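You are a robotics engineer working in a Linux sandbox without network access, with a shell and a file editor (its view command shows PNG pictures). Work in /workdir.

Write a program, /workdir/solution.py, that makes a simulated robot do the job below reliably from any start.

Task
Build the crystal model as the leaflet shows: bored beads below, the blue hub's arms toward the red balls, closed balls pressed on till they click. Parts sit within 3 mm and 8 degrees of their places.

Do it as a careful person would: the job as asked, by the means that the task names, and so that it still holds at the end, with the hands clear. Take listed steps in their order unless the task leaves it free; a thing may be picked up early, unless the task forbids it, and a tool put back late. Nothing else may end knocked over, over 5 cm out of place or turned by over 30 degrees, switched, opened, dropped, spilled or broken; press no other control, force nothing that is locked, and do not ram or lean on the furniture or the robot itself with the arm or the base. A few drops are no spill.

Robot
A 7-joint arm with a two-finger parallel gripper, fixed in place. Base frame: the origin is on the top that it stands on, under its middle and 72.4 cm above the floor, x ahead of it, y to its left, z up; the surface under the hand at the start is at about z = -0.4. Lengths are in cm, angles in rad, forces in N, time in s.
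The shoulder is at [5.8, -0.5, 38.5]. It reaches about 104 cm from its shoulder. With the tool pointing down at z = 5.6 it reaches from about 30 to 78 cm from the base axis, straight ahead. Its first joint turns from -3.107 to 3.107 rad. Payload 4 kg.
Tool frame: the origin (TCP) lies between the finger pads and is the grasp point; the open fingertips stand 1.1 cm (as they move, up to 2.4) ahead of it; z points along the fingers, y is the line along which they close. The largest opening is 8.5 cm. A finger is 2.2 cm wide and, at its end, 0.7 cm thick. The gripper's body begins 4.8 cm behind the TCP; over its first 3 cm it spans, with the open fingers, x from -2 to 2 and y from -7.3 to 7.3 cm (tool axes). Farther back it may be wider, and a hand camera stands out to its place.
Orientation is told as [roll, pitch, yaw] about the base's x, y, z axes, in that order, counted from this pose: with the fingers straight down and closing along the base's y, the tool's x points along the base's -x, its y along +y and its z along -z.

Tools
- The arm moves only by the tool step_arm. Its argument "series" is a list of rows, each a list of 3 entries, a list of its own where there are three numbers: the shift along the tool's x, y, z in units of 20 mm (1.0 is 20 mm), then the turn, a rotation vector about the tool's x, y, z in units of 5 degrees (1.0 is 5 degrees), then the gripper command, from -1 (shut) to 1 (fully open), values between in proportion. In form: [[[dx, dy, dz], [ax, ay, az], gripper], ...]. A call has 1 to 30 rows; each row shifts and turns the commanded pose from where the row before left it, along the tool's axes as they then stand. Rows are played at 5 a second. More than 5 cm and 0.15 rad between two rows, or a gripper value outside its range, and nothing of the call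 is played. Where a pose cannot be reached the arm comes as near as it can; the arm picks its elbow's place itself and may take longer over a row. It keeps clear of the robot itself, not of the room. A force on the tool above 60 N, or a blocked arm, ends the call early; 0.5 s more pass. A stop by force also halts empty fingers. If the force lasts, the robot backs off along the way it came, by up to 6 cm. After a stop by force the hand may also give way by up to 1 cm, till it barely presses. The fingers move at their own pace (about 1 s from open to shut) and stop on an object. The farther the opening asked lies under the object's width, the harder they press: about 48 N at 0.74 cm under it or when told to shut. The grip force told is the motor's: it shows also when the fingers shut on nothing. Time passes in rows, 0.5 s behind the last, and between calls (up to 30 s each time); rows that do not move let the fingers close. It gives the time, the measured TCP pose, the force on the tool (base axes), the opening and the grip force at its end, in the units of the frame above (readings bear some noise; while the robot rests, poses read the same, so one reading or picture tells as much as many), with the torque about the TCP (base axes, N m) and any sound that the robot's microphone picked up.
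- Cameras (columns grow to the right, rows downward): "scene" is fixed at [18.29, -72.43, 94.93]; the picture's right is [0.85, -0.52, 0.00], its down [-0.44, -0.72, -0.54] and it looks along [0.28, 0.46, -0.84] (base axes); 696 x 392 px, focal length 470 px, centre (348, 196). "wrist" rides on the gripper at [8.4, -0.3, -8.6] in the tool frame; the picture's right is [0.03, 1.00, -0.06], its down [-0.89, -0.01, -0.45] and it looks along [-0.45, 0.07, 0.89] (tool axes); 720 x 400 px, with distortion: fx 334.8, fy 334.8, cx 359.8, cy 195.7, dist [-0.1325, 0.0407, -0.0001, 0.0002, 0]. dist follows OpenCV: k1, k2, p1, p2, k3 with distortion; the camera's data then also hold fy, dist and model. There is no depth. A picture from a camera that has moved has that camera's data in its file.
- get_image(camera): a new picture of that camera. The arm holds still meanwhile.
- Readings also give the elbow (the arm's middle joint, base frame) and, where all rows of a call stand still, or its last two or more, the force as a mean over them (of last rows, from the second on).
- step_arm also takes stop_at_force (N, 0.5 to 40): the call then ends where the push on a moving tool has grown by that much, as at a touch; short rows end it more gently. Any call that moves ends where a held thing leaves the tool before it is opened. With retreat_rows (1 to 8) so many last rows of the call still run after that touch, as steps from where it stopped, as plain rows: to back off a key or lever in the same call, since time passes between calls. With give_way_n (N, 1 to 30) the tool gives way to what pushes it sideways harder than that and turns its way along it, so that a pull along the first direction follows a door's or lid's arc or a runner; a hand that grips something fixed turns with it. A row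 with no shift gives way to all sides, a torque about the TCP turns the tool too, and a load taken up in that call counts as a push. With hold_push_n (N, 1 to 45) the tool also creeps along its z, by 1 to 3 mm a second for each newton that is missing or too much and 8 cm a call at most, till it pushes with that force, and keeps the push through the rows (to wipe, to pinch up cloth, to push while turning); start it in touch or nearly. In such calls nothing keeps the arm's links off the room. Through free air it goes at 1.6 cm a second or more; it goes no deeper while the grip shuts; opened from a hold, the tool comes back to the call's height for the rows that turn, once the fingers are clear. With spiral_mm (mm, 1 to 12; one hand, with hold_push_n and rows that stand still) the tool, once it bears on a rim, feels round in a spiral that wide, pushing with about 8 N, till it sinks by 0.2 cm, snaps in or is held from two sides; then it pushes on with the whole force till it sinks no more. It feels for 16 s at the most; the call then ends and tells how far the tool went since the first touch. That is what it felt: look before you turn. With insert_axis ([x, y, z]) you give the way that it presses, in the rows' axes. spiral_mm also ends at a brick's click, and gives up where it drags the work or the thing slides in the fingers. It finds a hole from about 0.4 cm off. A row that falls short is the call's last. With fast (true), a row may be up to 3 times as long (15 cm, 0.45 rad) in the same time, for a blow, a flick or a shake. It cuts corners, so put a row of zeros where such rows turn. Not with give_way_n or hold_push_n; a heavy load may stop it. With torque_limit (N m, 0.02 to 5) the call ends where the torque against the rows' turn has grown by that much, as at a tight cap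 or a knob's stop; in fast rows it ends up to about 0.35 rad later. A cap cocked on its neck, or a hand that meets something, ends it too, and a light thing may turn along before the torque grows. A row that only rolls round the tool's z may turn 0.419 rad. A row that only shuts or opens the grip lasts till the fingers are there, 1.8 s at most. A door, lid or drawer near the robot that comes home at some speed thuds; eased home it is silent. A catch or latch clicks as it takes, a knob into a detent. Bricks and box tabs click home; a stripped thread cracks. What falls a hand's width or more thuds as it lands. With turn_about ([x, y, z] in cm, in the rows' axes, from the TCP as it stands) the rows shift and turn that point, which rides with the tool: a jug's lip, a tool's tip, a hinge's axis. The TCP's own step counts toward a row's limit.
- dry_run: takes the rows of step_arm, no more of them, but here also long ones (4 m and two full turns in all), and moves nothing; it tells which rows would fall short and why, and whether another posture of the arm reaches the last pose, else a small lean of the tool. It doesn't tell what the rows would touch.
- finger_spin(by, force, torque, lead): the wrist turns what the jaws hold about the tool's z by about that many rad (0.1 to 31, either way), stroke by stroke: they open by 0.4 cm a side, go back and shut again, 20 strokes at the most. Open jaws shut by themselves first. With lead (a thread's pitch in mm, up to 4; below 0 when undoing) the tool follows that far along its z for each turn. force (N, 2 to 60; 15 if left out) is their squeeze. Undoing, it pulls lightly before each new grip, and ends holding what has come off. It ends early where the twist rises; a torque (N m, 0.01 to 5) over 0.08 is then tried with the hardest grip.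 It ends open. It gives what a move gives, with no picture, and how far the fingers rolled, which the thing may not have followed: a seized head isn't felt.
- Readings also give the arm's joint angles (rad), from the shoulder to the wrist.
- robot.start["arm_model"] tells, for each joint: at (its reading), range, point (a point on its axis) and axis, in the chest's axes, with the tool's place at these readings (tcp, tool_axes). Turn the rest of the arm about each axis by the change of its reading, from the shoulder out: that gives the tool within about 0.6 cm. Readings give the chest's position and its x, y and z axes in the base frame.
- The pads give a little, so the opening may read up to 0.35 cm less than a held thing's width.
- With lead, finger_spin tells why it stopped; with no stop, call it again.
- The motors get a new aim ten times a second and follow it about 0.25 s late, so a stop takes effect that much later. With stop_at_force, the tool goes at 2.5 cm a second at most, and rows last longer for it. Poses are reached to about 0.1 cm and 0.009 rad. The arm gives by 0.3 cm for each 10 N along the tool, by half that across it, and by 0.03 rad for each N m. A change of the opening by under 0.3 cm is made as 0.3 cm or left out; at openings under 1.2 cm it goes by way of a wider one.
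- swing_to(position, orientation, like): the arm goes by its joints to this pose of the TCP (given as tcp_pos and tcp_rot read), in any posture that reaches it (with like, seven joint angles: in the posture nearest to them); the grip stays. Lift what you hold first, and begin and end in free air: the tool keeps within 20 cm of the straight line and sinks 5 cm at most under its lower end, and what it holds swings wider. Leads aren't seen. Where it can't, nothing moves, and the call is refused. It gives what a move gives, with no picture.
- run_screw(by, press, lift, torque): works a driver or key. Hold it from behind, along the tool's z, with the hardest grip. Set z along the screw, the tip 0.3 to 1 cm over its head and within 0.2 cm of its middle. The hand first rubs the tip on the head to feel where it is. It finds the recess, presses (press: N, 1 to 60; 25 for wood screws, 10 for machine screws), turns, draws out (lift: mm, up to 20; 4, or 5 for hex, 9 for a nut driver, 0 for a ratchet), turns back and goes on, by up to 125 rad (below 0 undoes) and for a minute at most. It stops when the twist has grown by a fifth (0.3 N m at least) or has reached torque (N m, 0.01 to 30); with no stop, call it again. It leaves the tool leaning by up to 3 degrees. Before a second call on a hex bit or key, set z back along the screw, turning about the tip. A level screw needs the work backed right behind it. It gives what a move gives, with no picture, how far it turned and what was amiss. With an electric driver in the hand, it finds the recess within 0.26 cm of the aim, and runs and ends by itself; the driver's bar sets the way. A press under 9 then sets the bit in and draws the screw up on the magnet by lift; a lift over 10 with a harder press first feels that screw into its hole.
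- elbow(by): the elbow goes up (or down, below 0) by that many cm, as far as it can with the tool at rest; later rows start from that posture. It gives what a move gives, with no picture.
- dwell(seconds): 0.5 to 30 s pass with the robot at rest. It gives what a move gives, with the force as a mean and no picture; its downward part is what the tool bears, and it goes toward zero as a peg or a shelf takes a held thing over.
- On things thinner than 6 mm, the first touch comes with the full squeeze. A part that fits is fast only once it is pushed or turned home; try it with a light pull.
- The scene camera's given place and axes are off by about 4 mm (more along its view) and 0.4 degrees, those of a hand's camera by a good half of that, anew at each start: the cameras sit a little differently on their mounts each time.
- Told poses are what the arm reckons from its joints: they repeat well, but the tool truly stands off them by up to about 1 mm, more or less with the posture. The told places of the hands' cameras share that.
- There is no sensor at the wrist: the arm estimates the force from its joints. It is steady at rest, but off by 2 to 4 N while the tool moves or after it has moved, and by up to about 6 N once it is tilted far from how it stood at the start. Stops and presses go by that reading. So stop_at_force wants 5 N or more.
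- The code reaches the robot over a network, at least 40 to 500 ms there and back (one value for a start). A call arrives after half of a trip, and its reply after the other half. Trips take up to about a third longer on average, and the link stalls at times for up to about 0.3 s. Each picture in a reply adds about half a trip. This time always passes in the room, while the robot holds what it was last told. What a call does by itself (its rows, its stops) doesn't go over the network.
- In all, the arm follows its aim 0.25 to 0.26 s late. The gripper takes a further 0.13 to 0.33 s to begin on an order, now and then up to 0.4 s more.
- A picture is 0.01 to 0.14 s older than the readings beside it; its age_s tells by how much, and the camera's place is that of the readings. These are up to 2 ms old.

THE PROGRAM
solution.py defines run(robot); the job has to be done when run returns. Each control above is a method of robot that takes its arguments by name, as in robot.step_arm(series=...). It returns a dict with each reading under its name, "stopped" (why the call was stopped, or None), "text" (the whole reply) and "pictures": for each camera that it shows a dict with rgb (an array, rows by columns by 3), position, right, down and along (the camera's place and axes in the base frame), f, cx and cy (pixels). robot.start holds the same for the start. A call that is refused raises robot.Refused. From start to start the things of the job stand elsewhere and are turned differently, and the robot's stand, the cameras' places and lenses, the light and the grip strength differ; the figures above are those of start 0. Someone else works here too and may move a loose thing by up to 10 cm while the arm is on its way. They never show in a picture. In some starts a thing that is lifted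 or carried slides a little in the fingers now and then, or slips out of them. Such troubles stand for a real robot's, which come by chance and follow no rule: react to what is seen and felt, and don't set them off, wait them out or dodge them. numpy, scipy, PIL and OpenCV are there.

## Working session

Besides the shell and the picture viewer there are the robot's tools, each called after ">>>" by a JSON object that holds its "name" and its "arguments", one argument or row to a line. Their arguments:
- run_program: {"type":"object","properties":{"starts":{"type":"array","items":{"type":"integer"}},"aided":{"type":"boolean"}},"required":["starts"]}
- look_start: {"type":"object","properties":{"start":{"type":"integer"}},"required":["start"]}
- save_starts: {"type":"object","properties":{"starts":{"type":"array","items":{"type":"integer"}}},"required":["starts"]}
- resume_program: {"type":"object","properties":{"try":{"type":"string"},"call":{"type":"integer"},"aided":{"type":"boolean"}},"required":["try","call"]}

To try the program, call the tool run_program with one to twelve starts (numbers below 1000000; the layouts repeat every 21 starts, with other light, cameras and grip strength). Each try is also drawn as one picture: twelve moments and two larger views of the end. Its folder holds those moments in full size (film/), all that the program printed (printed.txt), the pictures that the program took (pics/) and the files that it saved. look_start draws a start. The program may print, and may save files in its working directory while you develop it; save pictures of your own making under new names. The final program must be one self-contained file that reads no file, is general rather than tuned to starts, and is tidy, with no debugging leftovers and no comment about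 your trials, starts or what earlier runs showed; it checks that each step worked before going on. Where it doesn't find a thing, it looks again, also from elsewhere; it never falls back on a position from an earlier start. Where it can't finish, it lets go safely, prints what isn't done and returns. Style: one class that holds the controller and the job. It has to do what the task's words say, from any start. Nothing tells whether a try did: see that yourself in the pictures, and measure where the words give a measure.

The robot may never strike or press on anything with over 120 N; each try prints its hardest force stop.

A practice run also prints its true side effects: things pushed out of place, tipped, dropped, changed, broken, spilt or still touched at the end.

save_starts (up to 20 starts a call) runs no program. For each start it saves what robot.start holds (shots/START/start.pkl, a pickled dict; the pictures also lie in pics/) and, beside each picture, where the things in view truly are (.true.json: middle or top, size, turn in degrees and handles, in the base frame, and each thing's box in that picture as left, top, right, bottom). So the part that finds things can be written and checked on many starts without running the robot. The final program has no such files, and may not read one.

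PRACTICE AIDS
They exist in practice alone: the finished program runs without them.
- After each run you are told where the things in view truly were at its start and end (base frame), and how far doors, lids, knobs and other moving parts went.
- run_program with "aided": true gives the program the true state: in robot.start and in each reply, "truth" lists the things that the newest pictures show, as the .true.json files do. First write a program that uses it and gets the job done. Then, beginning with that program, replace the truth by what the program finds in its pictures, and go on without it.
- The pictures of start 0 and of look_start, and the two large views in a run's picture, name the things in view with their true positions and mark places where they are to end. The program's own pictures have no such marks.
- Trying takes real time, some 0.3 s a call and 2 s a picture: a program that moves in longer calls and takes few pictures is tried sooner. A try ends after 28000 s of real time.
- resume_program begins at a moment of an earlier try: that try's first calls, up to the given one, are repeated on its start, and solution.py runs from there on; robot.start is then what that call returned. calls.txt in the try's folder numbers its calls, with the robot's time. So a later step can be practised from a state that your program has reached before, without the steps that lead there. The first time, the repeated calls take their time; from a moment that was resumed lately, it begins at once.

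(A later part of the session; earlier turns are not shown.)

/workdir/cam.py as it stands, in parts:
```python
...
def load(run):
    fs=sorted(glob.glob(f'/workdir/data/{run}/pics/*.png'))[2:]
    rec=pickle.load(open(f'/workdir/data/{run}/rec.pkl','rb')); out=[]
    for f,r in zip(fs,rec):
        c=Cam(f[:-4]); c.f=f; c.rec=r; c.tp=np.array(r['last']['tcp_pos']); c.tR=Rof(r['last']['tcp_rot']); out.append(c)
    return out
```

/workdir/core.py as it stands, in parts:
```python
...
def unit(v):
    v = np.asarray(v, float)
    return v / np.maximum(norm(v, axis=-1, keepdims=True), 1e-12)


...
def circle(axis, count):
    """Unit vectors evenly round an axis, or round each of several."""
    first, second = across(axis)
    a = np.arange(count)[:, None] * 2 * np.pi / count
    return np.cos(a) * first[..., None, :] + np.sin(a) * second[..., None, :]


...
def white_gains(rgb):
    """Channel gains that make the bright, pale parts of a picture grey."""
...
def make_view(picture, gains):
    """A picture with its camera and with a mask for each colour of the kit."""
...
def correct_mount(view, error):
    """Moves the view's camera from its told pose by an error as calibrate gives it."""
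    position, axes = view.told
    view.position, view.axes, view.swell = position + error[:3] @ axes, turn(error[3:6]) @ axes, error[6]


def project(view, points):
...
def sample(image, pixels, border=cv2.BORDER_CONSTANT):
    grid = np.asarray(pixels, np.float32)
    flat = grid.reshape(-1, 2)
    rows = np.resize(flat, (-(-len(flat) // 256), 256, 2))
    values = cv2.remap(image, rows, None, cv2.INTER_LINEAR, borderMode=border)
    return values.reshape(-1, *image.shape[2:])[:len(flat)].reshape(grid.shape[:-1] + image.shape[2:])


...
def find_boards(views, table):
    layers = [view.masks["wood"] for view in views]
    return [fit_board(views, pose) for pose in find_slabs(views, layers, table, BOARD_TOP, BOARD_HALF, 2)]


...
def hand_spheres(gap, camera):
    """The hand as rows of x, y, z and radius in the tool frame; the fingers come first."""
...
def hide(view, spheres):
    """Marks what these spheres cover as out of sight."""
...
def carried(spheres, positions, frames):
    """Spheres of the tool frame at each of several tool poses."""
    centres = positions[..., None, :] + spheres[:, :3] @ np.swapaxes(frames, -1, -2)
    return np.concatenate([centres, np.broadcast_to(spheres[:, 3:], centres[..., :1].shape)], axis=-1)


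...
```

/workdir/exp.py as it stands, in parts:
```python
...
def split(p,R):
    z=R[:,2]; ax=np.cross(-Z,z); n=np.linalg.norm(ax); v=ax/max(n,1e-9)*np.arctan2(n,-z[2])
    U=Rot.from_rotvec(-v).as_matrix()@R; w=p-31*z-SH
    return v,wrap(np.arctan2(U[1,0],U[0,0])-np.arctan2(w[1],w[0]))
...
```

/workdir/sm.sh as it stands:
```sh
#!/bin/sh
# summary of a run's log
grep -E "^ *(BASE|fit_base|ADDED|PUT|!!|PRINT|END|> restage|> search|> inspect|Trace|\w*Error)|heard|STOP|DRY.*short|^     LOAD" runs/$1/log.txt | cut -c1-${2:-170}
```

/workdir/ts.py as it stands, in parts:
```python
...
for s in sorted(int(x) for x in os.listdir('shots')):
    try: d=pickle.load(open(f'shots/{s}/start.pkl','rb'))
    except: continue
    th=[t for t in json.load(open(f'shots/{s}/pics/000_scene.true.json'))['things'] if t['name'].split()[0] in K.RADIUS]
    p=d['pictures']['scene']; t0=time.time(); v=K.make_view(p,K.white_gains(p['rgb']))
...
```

View /workdir/v/m.png

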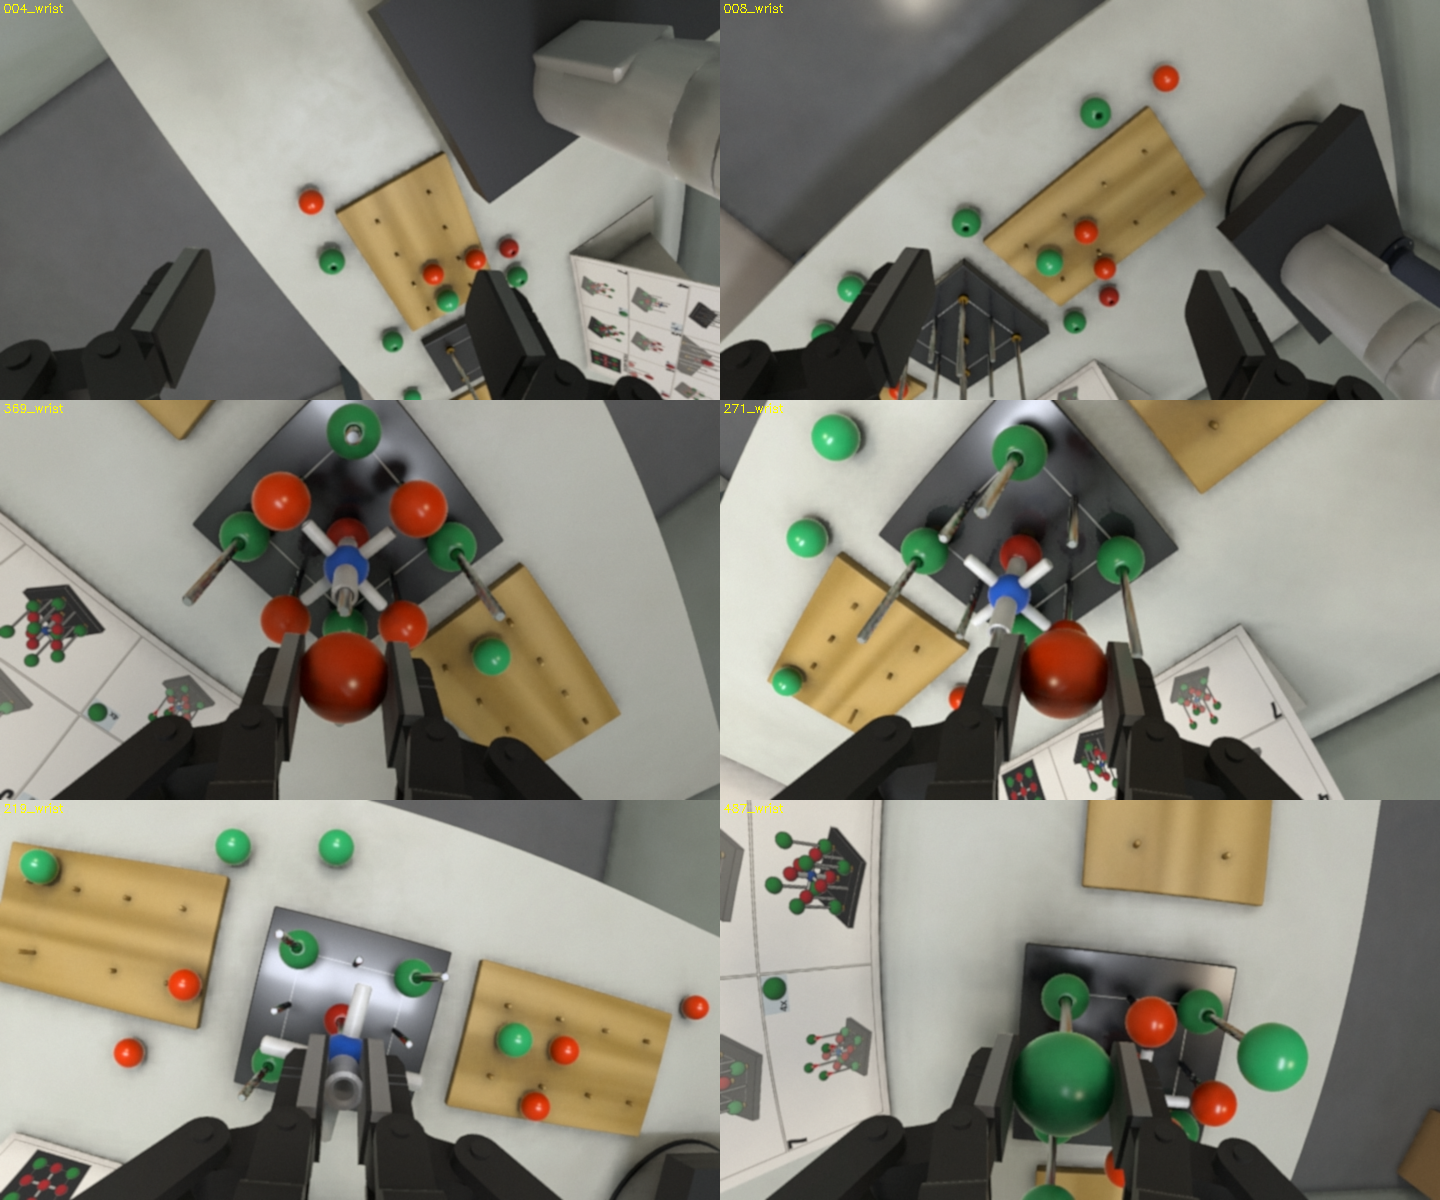

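>>> {"name": "run_program", "arguments": {
  "starts": [0,1,2,8,13,14,18,12],
  "aided": true
}}

```text
start 0: the program ran to its end; ended at 239 s after 163 calls; force stops 0; side effects: none; picture: runs/010_start0/film.png
truly, at the start (base frame, cm): crystal model base middle [48.7, -30.7, 6.8], turned 172.0 degrees; green bead middle [20.6, -17.0, 2.3], turned 86.0 degrees; green bead middle [33.2, -37.7, 1.1], turned 2.0 degrees; green bead middle [65.2, -26.6, 2.3], turned 82.0 degrees; green bead middle [96.5, -27.3, 1.1], turned 148.0 degrees; red bead middle [13.2, -39.9, 0.9], turned 87.0 degrees; blue hub middle [91.6, -22.3, 3.2], turned 5.0 degrees; green ball middle [25.9, -30.8, 2.4], turned -135.0 degrees; green ball middle [7.6, -23.6, 2.4], turned -45.0 degrees; green ball middle [70.0, -18.0, 1.2], turned -81.0 degrees; green ball middle [62.4, -35.3, 1.2], turned 13.0 degrees; red ball middle [29.8, -12.4, 1.0], turned -34.0 degrees; red ball middle [20.9, -22.2, 2.2], turned -12.0 degrees; red ball middle [27.7, -25.7, 2.2], turned -93.0 degrees; red ball middle [74.2, -22.2, 2.2], turned -93.0 degrees; red ball middle [67.8, -36.9, 1.0], turned -149.0 degrees
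truly, at the end (base frame, cm): crystal model base middle [48.7, -30.7, 6.8], turned 172.0 degrees; green bead middle [52.9, -36.4, 4.0], turned 120.0 degrees; green bead middle [44.4, -25.1, 4.0], turned 22.0 degrees; green bead middle [43.0, -35.0, 4.0], turned 47.0 degrees; green bead middle [96.5, -27.3, 1.1], turned 148.0 degrees; red bead middle [48.6, -30.8, 4.0], turned 131.0 degrees; blue hub middle [91.6, -22.3, 3.2], turned 5.0 degrees; green ball middle [25.9, -30.8, 2.4], turned -135.0 degrees; green ball middle [7.6, -23.6, 2.4], turned -45.0 degrees; green ball middle [70.0, -18.0, 1.2], turned -81.0 degrees; green ball middle [62.4, -35.3, 1.2], turned 13.0 degrees; red ball middle [29.8, -12.4, 1.0], turned -34.0 degrees; red ball middle [20.9, -22.2, 2.2], turned -12.0 degrees; red ball middle [27.7, -25.7, 2.2], turned -93.0 degrees; red ball middle [74.2, -22.2, 2.2], turned -93.0 degrees; red ball middle [67.8, -36.9, 1.0], turned -149.0 degrees

start 1: the program ran to its end; ended at 731 s after 487 calls; force stops 0; side effects: none; picture: runs/010_start1/film.png
truly, at the start (base frame, cm): crystal model base middle [37.0, -28.3, 6.4], turned -6.0 degrees; green bead middle [11.6, -32.4, 0.7], turned 131.0 degrees; green bead middle [20.3, -22.1, 1.9], turned -47.0 degrees; green bead middle [27.5, -40.3, 0.7], turned 73.0 degrees; green bead middle [38.5, -40.6, 0.7], turned -156.0 degrees; red bead middle [5.7, -39.5, 0.5], turned 177.0 degrees; blue hub middle [55.3, -43.5, 2.8], turned -98.0 degrees; green ball middle [0.0, -26.6, 2.0], turned 145.0 degrees; green ball middle [6.7, -16.6, 2.0], turned 118.0 degrees; green ball middle [47.1, -33.4, 0.8], turned -86.0 degrees; green ball middle [71.5, -42.2, 0.8], turned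 -180.0 degrees; red ball middle [15.2, -16.7, 1.8], turned -119.0 degrees; red ball middle [0.8, -37.2, 0.6], turned -165.0 degrees; red ball middle [79.6, -33.6, 0.6], turned 82.0 degrees; red ball middle [58.9, -37.2, 1.8], turned -142.0 degrees; red ball middle [54.4, -19.9, 0.6], turned 63.0 degrees
truly, at the end (base frame, cm): crystal model base middle [37.0, -28.2, 6.4], turned -6.0 degrees; green bead middle [42.5, -23.8, 3.6], turned 175.0 degrees; green bead middle [41.4, -33.7, 3.6], turned -35.0 degrees; green bead middle [31.5, -32.7, 3.6], turned 63.0 degrees; green bead middle [32.6, -22.8, 3.6], turned -145.0 degrees; red bead middle [37.0, -28.2, 3.6], turned -133.0 degrees; blue hub middle [37.0, -28.2, 8.5], turned -84.0 degrees; green ball middle [31.5, -32.7, 13.6], turned -166.0 degrees; green ball middle [32.6, -22.7, 13.6], turned 175.0 degrees; green ball middle [42.5, -23.8, 13.6], turned -146.0 degrees; green ball middle [41.5, -33.7, 13.6], turned 165.0 degrees; red ball middle [43.8, -29.9, 2.6], turned -115.0 degrees; red ball middle [40.9, -30.5, 2.6], turned -97.0 degrees; red ball middle [79.6, -33.6, 0.6], turned 82.0 degrees; red ball middle [32.0, -27.7, 8.8], turned -115.0 degrees; red ball middle [37.5, -23.3, 8.6], turned 73.0 degrees
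not seated red (0, 5) 9.4
not seated red (-5, 0) 9.4
not seated red (0, -5) 9.4
not seated red (0, 0) 14.4

start 2: the program ran to its end; ended at 401 s after 337 calls; force stops 0; side effects: none; picture: runs/010_start2/film.png
truly, at the start (base frame, cm): crystal model base middle [31.6, -31.1, 6.6], turned -21.0 degrees; green bead middle [-8.8, -23.4, 1.0], turned 77.0 degrees; green bead middle [15.8, -17.4, 1.0], turned -45.0 degrees; green bead middle [26.4, -43.8, 1.0], turned -124.0 degrees; green bead middle [68.8, -51.8, 1.0], turned -130.0 degrees; blue hub middle [48.6, -49.9, 3.0], turned 87.0 degrees; green ball middle [12.1, -41.7, 1.0], turned -148.0 degrees; green ball middle [-8.2, -35.3, 1.0], turned -48.0 degrees; green ball middle [70.3, -31.1, 1.0], turned -79.0 degrees; green ball middle [59.0, -50.3, 1.0], turned -30.0 degrees; red ball middle [-1.0, -38.6, 0.8], turned 166.0 degrees; red ball middle [42.9, -30.4, 0.8], turned -117.0 degrees; red ball middle [62.0, -38.7, 2.0], turned 73.0 degrees; red ball middle [58.4, -34.7, 2.0], turned 68.0 degrees; peg board middle [58.0, -38.6, 1.1], turned -17.0 degrees; peg board middle [8.3, -25.3, 0.5], turned -19.0 degrees
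truly, at the end (base frame, cm): crystal model base middle [31.6, -31.1, 6.6], turned -20.0 degrees; green bead middle [34.5, -37.6, 3.8], turned 154.0 degrees; green bead middle [25.1, -34.0, 3.8], turned -23.0 degrees; green bead middle [28.7, -24.7, 3.8], turned -115.0 degrees; green bead middle [38.0, -28.1, 3.8], turned -141.0 degrees; red bead middle [31.6, -31.1, 3.8], turned -14.0 degrees; blue hub middle [31.5, -31.1, 8.7], turned 74.0 degrees; green ball middle [12.1, -41.7, 1.0], turned -148.0 degrees; green ball middle [-8.2, -35.3, 1.0], turned -48.0 degrees; green ball middle [70.3, -31.1, 1.0], turned -79.0 degrees; green ball middle [59.0, -50.3, 1.0], turned -30.0 degrees; red ball middle [36.1, -30.8, 2.8], turned 76.0 degrees; red ball middle [37.5, -34.0, 2.9], turned -164.0 degrees; red ball middle [22.7, -42.7, 0.8], turned -164.0 degrees; red ball middle [29.8, -35.8, 8.9], turned 63.0 degrees; red ball middle [26.9, -29.3, 8.9], turned 39.0 degrees
not seated red (5, 0) 9.4
not seated red (0, -5) 9.4

start 8: the program ran to its end; ended at 704 s after 546 calls; force stops 0; side effects: none; picture: runs/010_start8/film.png
truly, at the start (base frame, cm): crystal model base middle [43.7, -7.2, 7.1], turned -127.0 degrees; green bead middle [17.4, -22.4, 2.6], turned -52.0 degrees; green bead middle [8.6, -30.1, 1.4], turned 154.0 degrees; green bead middle [32.2, -24.5, 1.4], turned -130.0 degrees; green bead middle [67.1, 28.9, 1.4], turned -41.0 degrees; red bead middle [24.4, -1.4, 1.2], turned -167.0 degrees; blue hub middle [67.2, 1.2, 3.4], turned 165.0 degrees; green ball middle [13.6, -33.9, 1.5], turned -174.0 degrees; green ball middle [22.4, -30.0, 1.5], turned 93.0 degrees; green ball middle [79.6, 19.0, 1.4], turned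 130.0 degrees; green ball middle [73.5, 8.0, 1.5], turned -74.0 degrees; red ball middle [23.7, -15.1, 2.5], turned -49.0 degrees; red ball middle [5.5, -31.0, 1.3], turned -130.0 degrees; red ball middle [55.7, 0.1, 2.5], turned 162.0 degrees; red ball middle [56.1, 20.9, 1.3], turned -118.0 degrees; red ball middle [51.4, 17.2, 1.3], turned 72.0 degrees
truly, at the end (base frame, cm): crystal model base middle [43.7, -7.2, 7.1], turned -127.0 degrees; green bead middle [36.7, -8.2, 4.2], turned -2.0 degrees; green bead middle [50.7, -6.2, 4.2], turned 102.0 degrees; green bead middle [42.7, -0.2, 4.2], turned -97.0 degrees; green bead middle [44.7, -14.2, 4.2], turned -89.0 degrees; red bead middle [43.7, -7.2, 4.2], turned -143.0 degrees; blue hub middle [43.7, -7.2, 9.2], turned 143.0 degrees; green ball middle [44.7, -14.2, 14.3], turned -116.0 degrees; green ball middle [42.7, -0.2, 14.3], turned 155.0 degrees; green ball middle [50.7, -6.2, 14.3], turned -34.0 degrees; green ball middle [36.7, -8.2, 14.3], turned -97.0 degrees; red ball middle [39.7, -4.2, 9.3], turned -6.0 degrees; red ball middle [43.7, -7.2, 14.3], turned -52.0 degrees; red ball middle [46.7, -3.2, 9.3], turned 145.0 degrees; red ball middle [47.7, -10.2, 9.3], turned -145.0 degrees; red ball middle [40.7, -11.2, 9.3], turned 21.0 degrees

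start 13: the program ran to its end; ended at 623 s after 499 calls; force stops 0; side effects: none; picture: runs/010_start13/film.png
truly, at the start (base frame, cm): crystal model base middle [52.8, -17.0, 7.0], turned -52.0 degrees; green bead middle [41.1, -0.5, 1.3], turned -90.0 degrees; green bead middle [15.4, -30.9, 1.3], turned 25.0 degrees; green bead middle [48.0, -4.4, 1.3], turned 114.0 degrees; green bead middle [67.9, -3.0, 2.5], turned 105.0 degrees; red bead middle [35.8, -3.6, 1.1], turned 90.0 degrees; blue hub middle [82.1, -2.2, 4.6], turned 62.0 degrees; green ball middle [30.6, -29.1, 1.4], turned -78.0 degrees; green ball middle [36.5, -24.2, 1.4], turned 133.0 degrees; green ball middle [77.9, 6.2, 2.6], turned 114.0 degrees; green ball middle [81.9, -16.7, 1.4], turned -116.0 degrees; red ball middle [10.0, -26.4, 1.2], turned 180.0 degrees; red ball middle [57.0, 2.6, 1.2], turned 33.0 degrees; red ball middle [73.6, -16.7, 1.2], turned 131.0 degrees; red ball middle [67.7, -17.5, 1.2], turned 178.0 degrees; red ball middle [66.6, 4.1, 2.4], turned 75.0 degrees
truly, at the end (base frame, cm): crystal model base middle [52.8, -17.0, 7.0], turned -52.0 degrees; green bead middle [45.8, -16.1, 4.2], turned -97.0 degrees; green bead middle [59.8, -17.9, 4.2], turned 88.0 degrees; green bead middle [53.6, -10.0, 4.2], turned 87.0 degrees; green bead middle [51.8, -24.0, 4.2], turned 78.0 degrees; red bead middle [52.8, -17.0, 4.2], turned 80.0 degrees; blue hub middle [52.7, -17.0, 9.1], turned 29.0 degrees; green ball middle [45.8, -16.1, 14.2], turned -50.0 degrees; green ball middle [53.7, -10.0, 14.2], turned 161.0 degrees; green ball middle [59.8, -17.9, 14.2], turned 91.0 degrees; green ball middle [51.9, -24.0, 14.2], turned -134.0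 degrees; red ball middle [55.8, -21.0, 9.2], turned -133.0 degrees; red ball middle [56.7, -14.0, 9.2], turned 30.0 degrees; red ball middle [49.7, -13.1, 9.2], turned 136.0 degrees; red ball middle [57.0, -17.0, 3.2], turned 1.0 degrees; red ball middle [48.8, -20.1, 9.2], turned 93.0 degrees
not seated red (0, 0) 14.4

start 14: the program ran to its end; ended at 695 s after 506 calls; force stops 0; side effects: none; picture: runs/010_start14/film.png
truly, at the start (base frame, cm): crystal model base middle [53.0, 6.9, 7.0], turned 41.0 degrees; green bead middle [53.4, -8.8, 1.4], turned 45.0 degrees; green bead middle [32.5, -10.5, 2.6], turned 87.0 degrees; green bead middle [44.2, -13.5, 1.4], turned 169.0 degrees; green bead middle [80.0, 28.6, 2.6], turned -109.0 degrees; red bead middle [41.8, 16.1, 1.2], turned -76.0 degrees; blue hub middle [60.1, 27.5, 2.1], turned -9.0 degrees; green ball middle [37.3, 4.6, 2.7], turned 137.0 degrees; green ball middle [39.0, -17.9, 1.5], turned 125.0 degrees; green ball middle [71.4, 30.1, 2.7], turned -6.0 degrees; green ball middle [81.9, 39.3, 1.5], turned -111.0 degrees; red ball middle [30.3, 6.9, 1.3], turned -141.0 degrees; red ball middle [32.3, -15.1, 2.5], turned 6.0 degrees; red ball middle [91.6, 22.3, 1.3], turned -144.0 degrees; red ball middle [62.9, 16.9, 2.5], turned 155.0 degrees; red ball middle [74.9, 12.4, 1.3], turned -109.0 degrees
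truly, at the end (base frame, cm): crystal model base middle [53.0, 6.9, 7.0], turned 41.0 degrees; green bead middle [53.5, 13.9, 4.2], turned 77.0 degrees; green bead middle [52.4, -0.2, 4.2], turned 87.0 degrees; green bead middle [45.9, 7.4, 4.2], turned -157.0 degrees; green bead middle [60.0, 6.4, 4.2], turned -140.0 degrees; red bead middle [53.0, 6.9, 4.2], turned -71.0 degrees; blue hub middle [52.9, 6.9, 9.2], turned 47.0 degrees; green ball middle [53.5, 14.0, 14.3], turned 143.0 degrees; green ball middle [45.9, 7.4, 14.3], turned 169.0 degrees; green ball middle [52.4, -0.2, 14.3], turned -40.0 degrees; green ball middle [60.0, 6.4, 14.3], turned -145.0 degrees; red ball middle [49.2, 3.6, 9.3], turned -154.0 degrees; red ball middle [56.1, -4.8, 1.2], turned 64.0 degrees; red ball middle [56.2, 3.1, 9.3], turned -90.0 degrees; red ball middle [56.7, 10.2, 9.3], turned 141.0 degrees; red ball middle [49.7, 10.7, 9.3], turned -86.0 degrees
not seated red (0, 0) 14.4

start 18: the program ran to its end; ended at 590 s after 472 calls; force stops 0; side effects: xt red ball3 on the floor; picture: runs/010_start18/film.png
truly, at the start (base frame, cm): crystal model base middle [38.5, -5.0, 7.0], turned -47.0 degrees; green bead middle [43.0, 17.5, 2.5], turned -179.0 degrees; green bead middle [20.5, -28.2, 1.3], turned 90.0 degrees; green bead middle [9.3, -34.2, 2.5], turned 63.0 degrees; green bead middle [28.6, 13.4, 1.3], turned 171.0 degrees; red bead middle [24.5, 3.0, 1.1], turned 38.0 degrees; blue hub middle [42.4, 30.4, 4.6], turned 69.0 degrees; green ball middle [55.0, 27.7, 2.6], turned -155.0 degrees; green ball middle [6.1, -14.9, 1.4], turned 117.0 degrees; green ball middle [63.9, 23.4, 1.4], turned 135.0 degrees; green ball middle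 [12.9, -28.5, 2.6], turned -83.0 degrees; red ball middle [17.5, -5.1, 1.2], turned 31.0 degrees; red ball middle [34.2, -18.6, 1.2], turned -164.0 degrees; red ball middle [60.4, 34.2, 1.2], turned 128.0 degrees; red ball middle [15.4, -18.7, 2.4], turned 143.0 degrees; red ball middle [57.0, 12.4, 1.2], turned -61.0 degrees
truly, at the end (base frame, cm): crystal model base middle [38.5, -4.9, 7.0], turned -47.0 degrees; green bead middle [38.2, -12.0, 4.2], turned 119.0 degrees; green bead middle [31.4, -4.8, 4.2], turned 104.0 degrees; green bead middle [45.6, -5.2, 4.2], turned 165.0 degrees; green bead middle [38.8, 2.1, 4.2], turned 173.0 degrees; red bead middle [38.5, -5.0, 4.2], turned 34.0 degrees; blue hub middle [38.5, -4.9, 9.1], turned 42.0 degrees; green ball middle [38.3, -12.0, 14.2], turned 153.0 degrees; green ball middle [38.7, 2.1, 14.2], turned -154.0 degrees; green ball middle [45.6, -5.2, 14.2], turned 101.0 degrees; green ball middle [31.4, -4.7, 14.2], turned -15.0 degrees; red ball middle [35.1, -1.3, 9.2], turned -6.0 degrees; red ball middle [42.1, -1.5, 9.2], turned -161.0 degrees; red ball middle [38.5, -4.9, 14.2], turned 86.0 degrees; red ball middle [71.1, -34.3, -70.8], turned -11.0 degrees; peg board middle [44.6, 21.5, 1.5], turned 68.0 degrees
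not seated red (0, -5) 9.4

start 12: the program ran to its end; ended at 551 s after 398 calls; force stops 0; side effects: none; picture: runs/010_start12/film.png
truly, at the start (base frame, cm): crystal model base middle [38.5, 14.2, 6.9], turned -139.0 degrees; green bead middle [23.6, -5.8, 2.4], turned -101.0 degrees; green bead middle [39.5, -8.2, 1.2], turned -106.0 degrees; green bead middle [22.2, -24.3, 1.2], turned 80.0 degrees; green bead middle [54.6, 31.2, 1.2], turned -30.0 degrees; red bead middle [17.9, 5.4, 1.0], turned -126.0 degrees; blue hub middle [61.1, 35.4, 3.3], turned -48.0 degrees; green ball middle [49.4, 20.1, 2.5], turned -132.0 degrees; green ball middle [29.7, -18.0, 1.3], turned 59.0 degrees; green ball middle [68.6, 14.0, 1.3], turned -84.0 degrees; green ball middle [30.9, -6.8, 2.5], turned 76.0 degrees; red ball middle [8.8, -22.6, 1.1], turned -156.0 degrees; red ball middle [32.6, 1.1, 1.1], turned 171.0 degrees; red ball middle [57.1, 27.5, 2.3], turned -109.0 degrees; red ball middle [18.0, -14.2, 2.3], turned 118.0 degrees; red ball middle [56.5, 4.7, 1.1], turned -149.0 degrees
truly, at the end (base frame, cm): crystal model base middle [38.5, 14.2, 6.9], turned -139.0 degrees; green bead middle [38.1, 7.1, 4.1], turned -78.0 degrees; green bead middle [39.0, 21.2, 4.1], turned -47.0 degrees; green bead middle [45.5, 13.7, 4.1], turned 145.0 degrees; green bead middle [31.5, 14.7, 4.1], turned -19.0 degrees; red bead middle [38.5, 14.2, 4.1], turned 176.0 degrees; blue hub middle [38.5, 14.2, 9.0], turned -53.0 degrees; green ball middle [38.9, 21.2, 14.1], turned -125.0 degrees; green ball middle [45.6, 13.7, 14.1], turned 133.0 degrees; green ball middle [38.0, 7.1, 14.1], turned -83.0 degrees; green ball middle [31.4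, 14.6, 14.1], turned 102.0 degrees; red ball middle [38.5, 14.2, 14.1], turned -50.0 degrees; red ball middle [42.2, 17.5, 9.1], turned 175.0 degrees; red ball middle [34.7, 10.9, 9.1], turned -87.0 degrees; red ball middle [41.8, 10.4, 9.1], turned 143.0 degrees; red ball middle [35.2, 17.9, 9.1], turned -168.0 degrees
```

```bash
cd /workdir; for s in 0 1 2 8 13 14 18 12; do cp -r runs/010_start$s data/; done; for s in 13 14 18; do echo == $s; grep -B34 -m1 "PRINT not" runs/010_start$s/log.txt | grep -v "^ *[<>]" | cut -c1-150; done; ./sm.sh 010_start0 | tail -22
```

```text
== 13
       #371 t474 1 [52.55, -17.01, 17.56] [0.0, 0.0, 2.751] F [0.2, -1.8, -0.3] g 2.92 40.8 q   
       #372 t475 1 [52.55, -17.01, 17.56] [0.0, 0.0, 2.751] F [0.2, -1.8, -0.2] g 2.92 41.0 q   
       #373 t476 1 [52.62, -17.05, 17.51] [0.0, -0.002, 2.751] F [-0.6, -1.0, -0.1] g 2.92 40.4 q   
     AT [ 52.61 -16.98  15.97] TRUE red ball err [-0.29 -0.08 -0.93] yaw 174.0 tilt 71
     #374 t477 8 [52.62, -17.05, 16.99] [0.0, -0.002, 2.751] F [0.5, -1.5, 1.9] g 2.92 41.1 q  STOP stopped in row 6: the force on the tool changed by
     #375 t478 1 [52.6, -17.03, 18.06] [0.0, 0.0, 2.752] F [-1.9, -0.3, -0.5] g 2.92 41.2 q   
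     #376 img wrist
     LOAD [-0.92  0.03  3.07] lean 0 TRUE red ball err [-0.87  0.19 -1.71] yaw 174.0 tilt 71
       #377 t480 1 [53.59, -17.53, 19.08] [-0.003, -0.007, 2.744] F [1.0, 0.1, -0.4] g 2.92 41.0 q   
     AT [ 52.71 -17.18  16.02] TRUE red ball err [ 0.11 -0.28 -0.68] yaw 174.0 tilt 71
     #378 t482 8 [53.61, -17.54, 17.46] [-0.003, -0.007, 2.745] F [-1.8, -1.5, -0.6] g 2.92 40.4 q   
     #379 t483 1 [53.58, -17.54, 17.19] [-0.003, -0.007, 2.745] F [-1.3, -1.2, -1.1] g 2.92 41.0 q   
     #380 t484 1 [53.67, -17.54, 16.81] [-0.003, -0.007, 2.745] F [-0.7, -1.0, 1.0] g 2.92 40.5 q   
     #381 t484 1 [53.67, -17.54, 16.81] [-0.007, -0.007, 2.745] F [-3.1, 0.8, 10.7] g 2.92 40.8 q   
     #382 t485 1 [53.83, -17.61, 16.62] [-0.007, 0.0, 2.745] F [-0.8, -0.1, 12.8] g 2.92 41.0 q   
     #383 t486 1 [54.11, -17.69, 16.2] [-0.007, 0.006, 2.745] F [5.9, 0.3, 14.7] g 2.92 41.3 q   
     #384 t487 1 [54.31, -17.71, 15.47] [-0.005, 0.009, 2.746] F [5.8, -2.8, 11.6] g 2.92 40.6 q   
     #385 t488 1 [54.31, -17.65, 14.64] [-0.005, 0.007, 2.746] F [7.7, -1.1, 4.3] g 2.92 40.6 q   
     #386 t489 1 [54.37, -18.0, 14.22] [-0.003, 0.005, 2.744] F [4.3, -4.4, 5.2] g 2.92 40.7 q   
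     #387 t490 1 [54.32, -18.1, 13.45] [0.0, 0.006, 2.744] F [3.4, -5.2, 2.0] g 2.92 40.9 q   
     #388 t491 1 [54.28, -18.14, 12.94] [-0.002, 0.002, 2.744] F [4.6, -4.9, 1.0] g 2.92 40.8 q   
     #389 t492 1 [54.27, -18.15, 12.39] [-0.002, 0.0, 2.745] F [1.0, -2.2, 0.5] g 2.92 41.3 q   
     #390 t492 1 [54.29, -18.13, 11.96] [-0.001, -0.004, 2.745] F [0.0, -0.9, 2.9] g 2.92 40.6 q   
     #391 t493 1 [54.41, -18.09, 11.88] [-0.005, -0.002, 2.744] F [-2.1, 0.7, 10.0] g 2.92 40.8 q   
     #392 t494 1 [54.41, -18.08, 11.87] [-0.003, 0.0, 2.744] F [-0.4, -0.2, 7.6] g 2.92 40.4 q   
   #393 t496 1 [54.37, -18.04, 11.85] [-0.005, -0.002, 2.742] F [-1.0, -0.6, -1.1] g 3.76 0.0 q   
   #394 t498 4 [54.18, -17.87, 19.73] [-0.004, -0.002, 2.751] F [-1.5, 0.2, -0.9] g 3.76 0.1 q   
   #395 img wrist
   PRINT not seated red (0, 0) 14.4
== 14
       #319 t458 2 [32.45, -15.14, 14.76] [-0.002, 0.002, -2.991] F [1.0, 0.3, -2.5] g 2.94 38.3 q   
       #320 t460 8 [53.09, 7.1, 19.9] [-0.003, -0.003, -2.356] F [-2.5, -2.0, -0.8] g 2.94 38.4 q [-0.2  0.7 -0.6  1.7  0.5  0.9  0.2]  
     #321 img wrist
       fit_base d [ 0.01 -0.01  0.03] -0.17 share 0.72
     BASE [53.05  6.97 -0.16] 40.99 TRUE crystal model base err [0.05 0.07 0.04] yaw 41.0 tilt 0
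     LOAD [-0.49 -0.08  2.33] lean 0 TRUE red ball err [-0.43 -0.29 -1.13] yaw 42.0 tilt 0
       #322 t462 1 [53.44, 7.25, 18.34] [-0.005, -0.002, -2.358] F [-2.2, 1.2, -1.1] g 2.94 38.3 q   
     AT [53.02  6.96 16.01] TRUE red ball err [-0.08 -0.14 -2.69] yaw 42.0 tilt 0
     #323 t465 8 [53.46, 7.27, 16.92] [-0.005, -0.002, -2.358] F [1.5, 1.1, 0.0] g 2.94 39.1 q  STOP stopped in row 8: the force on the tool changed b
     #324 t466 1 [53.45, 7.27, 16.92] [-0.005, -0.002, -2.358] F [1.4, 0.1, -0.1] g 2.94 39.4 q  STOP stopped in row 1: the force on the tool changed 
     #325 t467 1 [53.48, 7.28, 16.91] [-0.003, -0.002, -2.358] F [-1.6, -0.2, 9.7] g 2.94 38.8 q   
     #326 t468 1 [53.76, 7.52, 16.65] [0.0, 0.009, -2.356] F [1.5, 1.6, 13.9] g 2.94 39.0 q   
     #327 t469 1 [53.76, 7.54, 15.92] [0.002, 0.012, -2.358] F [-0.4, 3.0, 5.5] g 2.94 39.0 q   
     #328 t470 1 [53.77, 7.55, 15.91] [0.003, 0.009, -2.358] F [-2.6, 1.3, 15.8] g 2.94 38.9 q   
     #329 t471 1 [53.78, 7.57, 15.87] [0.005, 0.014, -2.358] F [-2.9, -0.1, 24.4] g 2.94 38.7 q   
     #330 t472 1 [53.83, 7.6, 15.44] [0.007, 0.014, -2.356] F [-2.9, 1.4, 26.2] g 2.94 38.6 q   
     #331 t473 1 [54.23, 7.82, 14.21] [0.009, 0.019, -2.356] F [9.8, 5.5, 7.4] g 2.91 38.7 q   
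     #332 t474 1 [54.32, 7.84, 13.98] [0.009, 0.019, -2.356] F [7.8, 2.1, 12.2] g 2.88 38.7 q   
     #333 t474 1 [54.52, 7.95, 13.25] [0.009, 0.018, -2.358] F [8.7, 5.1, 8.7] g 2.88 38.4 q   
     #334 t475 1 [54.52, 7.9, 12.57] [0.004, 0.014, -2.358] F [7.6, 1.7, 6.2] g 2.88 38.9 q   
     #335 t476 1 [54.32, 8.05, 11.75] [0.0, 0.009, -2.356] F [4.2, 4.7, 2.9] g 2.88 38.4 q   
     #336 t477 1 [54.31, 8.06, 11.17] [0.0, 0.009, -2.358] F [3.2, 3.7, 3.3] g 2.88 38.6 q   
     #337 t478 1 [54.3, 8.06, 11.17] [0.004, 0.014, -2.356] F [5.5, 5.2, 7.7] g 2.88 38.5 q   
   #338 t480 1 [54.32, 8.05, 11.16] [0.004, 0.014, -2.356] F [-0.5, 0.8, -0.8] g 3.84 0.0 q   
   #339 t482 4 [53.78, 7.74, 19.66] [-0.002, 0.009, -2.356] F [0.4, -0.9, -2.5] g 3.84 0.1 q   {'heard': 'thud'}
   #340 img wrist
   PRINT not seated red (0, 0) 14.4
== 18
       #302 t388 3 [16.42, -20.17, 9.64] [0.002, -0.286, 2.201] F [-0.4, 2.7, -0.2] g 2.97 50.8 q   
     LOAD [0.15 0.   1.5 ] lean 16 TRUE red ball err [ 0.85 -1.24  5.76] yaw 143.0 tilt 0
       #304 t390 4 [16.34, -20.08, 19.7] [0.002, -0.286, 2.201] F [0.3, 2.3, -0.5] g 2.97 51.0 q   
       #305 t393 8 [42.33, -8.84, 20.06] [0.002, -0.281, 3.032] F [-0.7, 1.3, 2.6] g 2.97 50.6 q [-0.7  0.8 -0.8  1.7  0.6  1.2 -0.4]  
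     #306 img wrist
       fit_base d [-0.08  0.01  0.  ] -0.17 share 0.64
     BASE [38.5  -4.98 -0.18] 42.90 TRUE crystal model base err [-0.    0.02  0.02] yaw -47.0 tilt 0
     LOAD [-0.52  0.02  2.67] lean 16 TRUE red ball err [-0.9   0.07 -1.06] yaw -169.0 tilt 0
       #307 t395 3 [43.12, -8.81, 13.42] [0.002, -0.285, 3.04] F [0.9, 1.4, 3.1] g 2.97 51.1 q   
       #308 t396 1 [43.25, -8.77, 13.54] [0.002, -0.285, 3.04] F [1.9, 2.0, 2.3] g 2.97 50.6 q   
       #309 t397 1 [43.13, -8.78, 13.49] [0.0, -0.285, 3.04] F [0.2, 2.5, 0.3] g 2.97 50.4 q   
     AT [41.89 -8.67 11.07] TRUE red ball err [ 7.09 -0.27  1.87] yaw -67.0 tilt 0
     #310 t399 8 [43.16, -8.8, 12.15] [0.0, -0.283, 3.042] F [0.1, 1.5, 3.3] g 2.97 51.3 q  STOP stopped in row 8: the force on the tool changed by as
     #311 t400 1 [43.16, -8.75, 12.14] [0.002, -0.283, 3.04] F [0.6, 2.3, 0.5] g 2.97 51.2 q  STOP stopped in row 1: the force on the tool changed by 
     #312 t401 1 [43.09, -8.69, 11.94] [-0.007, -0.28, 3.049] F [-1.9, 1.7, 9.6] g 2.97 50.4 q   
     #313 t402 1 [43.11, -8.7, 11.92] [-0.007, -0.274, 3.053] F [-3.4, 1.9, 19.5] g 2.97 50.6 q   
     #314 t403 1 [43.13, -8.7, 11.87] [-0.012, -0.267, 3.059] F [-6.3, 2.2, 32.0] g 2.97 50.7 q   
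     #315 t404 1 [43.16, -8.69, 11.83] [-0.016, -0.259, 3.063] F [-4.9, 1.0, 41.3] g 2.97 50.9 q   
     #316 t405 1 [43.22, -8.69, 11.81] [-0.024, -0.244, 3.072] F [-6.9, 0.2, 52.1] g 2.97 51.4 q   
     #317 t405 1 [43.22, -8.69, 11.8] [-0.024, -0.242, 3.07] F [-5.6, 0.7, 50.4] g 2.97 50.9 q   
   #318 t407 1 [42.82, -8.6, 9.69] [0.005, -0.288, 3.037] F [1.9, 0.7, 0.1] g 3.84 0.0 q   {'heard': 'thud'}
   #319 t408 5 [42.83, -8.65, 20.22] [0.005, -0.286, 3.037] F [1.5, 0.8, -0.2] g 3.84 0.0 q [-0.7  0.8 -0.8  1.7  0.6  1.2 -0.4]  {'heard': 'thud'}
   #320 img wrist
   PRINT not seated red (0, -5) 9.4
   !! no grasp reaches a green part
 PRINT trouble: no grasp reaches a green part
     > restage <green [ 96.54 -27.34   0.96] n3 hole 86 d0 f4>
       !! no grasp reaches a green part
     !! no grasp reaches a green part
   !! no grasp reaches a green part
 PRINT trouble: no grasp reaches a green part
     > inspect <green [ 25.81 -30.81   2.28] n8 hole None d0 f1> 1.20 4
     > inspect <green [ 70.   -18.     1.08] n10 hole None d0 f1> 1.20 4
     > inspect <green [  7.57 -23.63   2.32] n7 hole None d0 f1> 1.20 4
         #163 t239 13 [2.63, -27.24, 9.11] [-0.557, -0.6, 1.355] F [-0.1, 0.0, -2.5] g 8.51 0.0 q [-2.3  1.  -0.2  1.8 -0.2  1.   0.3] STOP stopped in row 13: the arm was
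         !! the arm was stopped on its way
       !! the arm was stopped on its way
     !! the arm was stopped on its way
   !! the arm was stopped on its way
 PRINT trouble: the arm was stopped on its way
     > restage <green [ 96.55 -27.3    0.94] n5 hole 88 d0 f5>
       !! no grasp reaches a green part
     !! no grasp reaches a green part
   !! no grasp reaches a green part
 PRINT trouble: no grasp reaches a green part
 END built 4 cpu 11
```

```bash
cd /workdir && grep "#163" runs/010_start0/log.txt; cat > ds.py <<'E'
import core as K, numpy as np, pickle, glob, json, cv2
from numpy.linalg import norm
from scipy.spatial.transform import Rotation as Rot
np.set_printoptions(precision=2,suppress=True,linewidth=200)
def recs(run):
    f=open(run+'/rec.pkl','rb'); out=[]
    while True:
        try: out.append(K.Record(**pickle.load(f)))
        except EOFError: break
    fs=sorted(glob.glob(run+'/pics/*.png'),key=lambda p:int(p.split('/')[-1].split('_')[0]))[2:]
    for r,p in zip(out,fs):
        r.file=p; r.run=run; r.p=np.array(r.reading['tcp_pos']); r.R=Rot.from_euler('xyz',r.reading['tcp_rot']).as_matrix()@K.TOOL_DOWN
    return out[:len(fs)]
def view(r,mount=None):
    d=json.load(open(r.file[:-4]+'.json')); d['rgb']=cv2.imread(r.file)[:,:,::-1]
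    v=K.make_view(d,r.gains[r.cam])
    if r.cam=='wrist':
        K.correct_mount(v,r.mount if mount is None else mount); K.hide(v,K.carried(K.hand_spheres(r.reading['finger_gap'],r.camera),r.p,r.R))
    return v
def true(r,p,word=''):
    return min((t for t in r.truth if word in t['name']),key=lambda t:norm(p-t['centre']))
def sheet(ims,cols,name='v/m.png'):
    h,w=ims[0].shape[:2]; rows=-(-len(ims)//cols); S=np.zeros((rows*h,cols*w,3),np.uint8)
    for k,i in enumerate(ims): S[k//cols*h:k//cols*h+i.shape[0],k%cols*w:k%cols*w+i.shape[1]]=i
    cv2.imwrite(name,S[:,:,::-1])
def outline(v,c,R,n=40):
    d=c-v.position; L=norm(d); return K.project(v,c+K.circle(d/L,n)*R*L/np.sqrt(L*L-R*R))
E
cat > t1.py <<'E'
from ds import *
ims=[]
for s in (1,2,13,14,18,12):
    k=0
    for r in recs(f'data/010_start{s}'):
        if r.held and len(r.built) in (4,5,7,9,10,13) and r.stack[-1]=='thread' and k!=len(r.built):
            k=len(r.built); v=view(r); col=r.held[0]
            im=np.clip(v.rgb*1.3,0,255).astype(np.uint8)
            e=cv2.morphologyEx(v.masks[col],cv2.MORPH_GRADIENT,np.ones((2,2)))>0; im[e]=(255,255,0)
            e=cv2.morphologyEx(v.free,cv2.MORPH_GRADIENT,np.ones((2,2)))>0; im[e]=(0,255,255)
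            u=K.project(v,r.p+r.R@r.held[1]).astype(int)
            ims.append(cv2.resize(im[u[1]-65:u[1]+65,u[0]-65:u[0]+65],(234,234)))
sheet(ims[:30],6)
E
python t1.py
```

```text
         #163 t239 13 [2.63, -27.24, 9.11] [-0.557, -0.6, 1.355] F [-0.1, 0.0, -2.5] g 8.51 0.0 q [-2.3  1.  -0.2  1.8 -0.2  1.   0.3] STOP stopped in row 13: the arm was blocked (upper arm on something outside); the commanded pose is now the measure {'the upper arm leant on something, up to 37 N': '', 'hardest press of base, trunk or arm so far': '31 N', 'stops so far': 1, 'stopped in row 13': 'the arm was blocked (upper arm on something outside); the commanded pose is now the measured one'}
```

View /workdir/v/m.png

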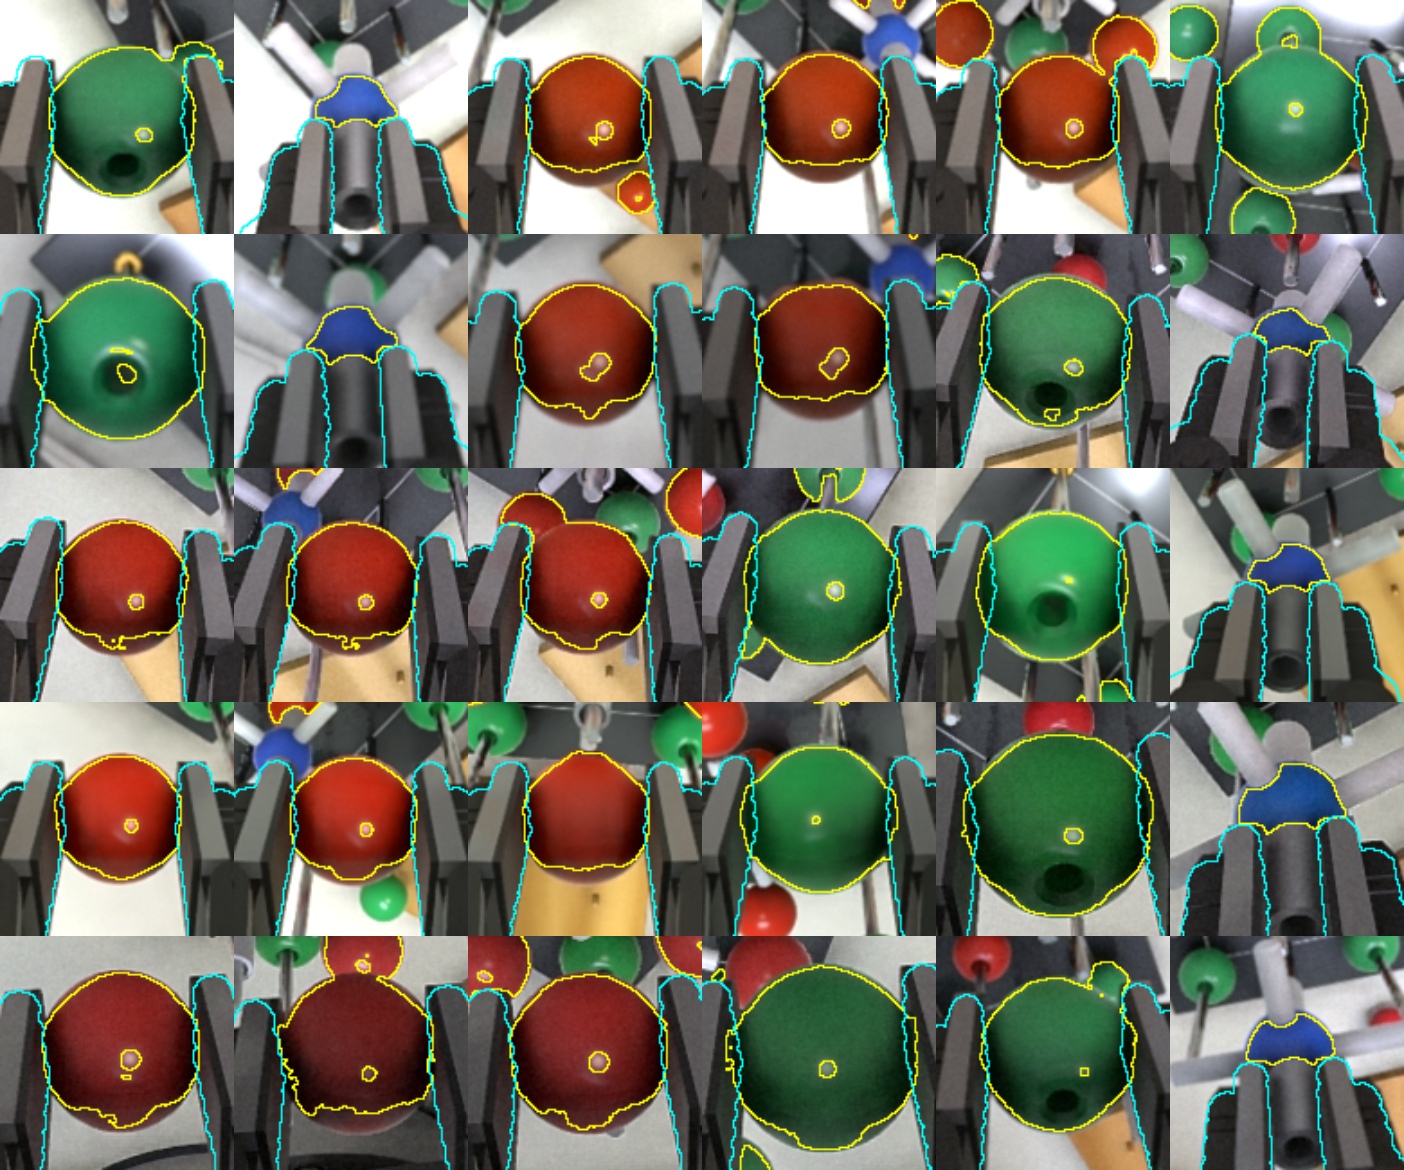

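```bash
cd /workdir && cat > t2.py <<'E'
from ds import *
ims=[]
for s in list(range(17))+[18,19,20]:
    d=pickle.load(open(f'shots/{s}/start.pkl','rb'))
    th=[t for t in json.load(open(f'shots/{s}/pics/000_scene.true.json'))['things'] if t['name'].split()[0] in K.RADIUS]
    p=d['pictures']['scene']; v=K.make_view(p,K.white_gains(p['rgb']))
    P=np.array([t['centre'] for t in th]); B=K.find_boards([v],-.4)
    u=K.unit((B[0]-B[1])[:3]) if len(B)==2 else np.linalg.svd((P-P.mean(0))*K.LEVEL)[2][0]
    u*=np.sign(u@P.mean(0)); n=np.cross(K.UP,u)
    a,b=np.meshgrid(np.arange(-65,110,.5),np.arange(55,-65,-.5))
    im=np.clip(K.sample(v.rgb,K.project(v,a[...,None]*u+b[...,None]*n-.4*K.UP)),0,255).astype(np.uint8).copy()
    px=lambda q:(int((q@u+65)*2),int((55-q@n)*2))
    cv2.circle(im,px(np.zeros(3)),3,(255,0,255),-1); cv2.circle(im,px(np.array(d['tcp_pos'])),3,(0,255,255),-1)
    w=min((P@u).min()-10,-14); cv2.line(im,px(u*w+n*60),px(u*w-n*60),(255,255,0)); cv2.putText(im,'%d %d'%(s,len(B)),(4,14),0,.5,(255,255,0))
    ims.append(im)
sheet(ims,4)
E
python t2.py
```

```text
(no output)
```

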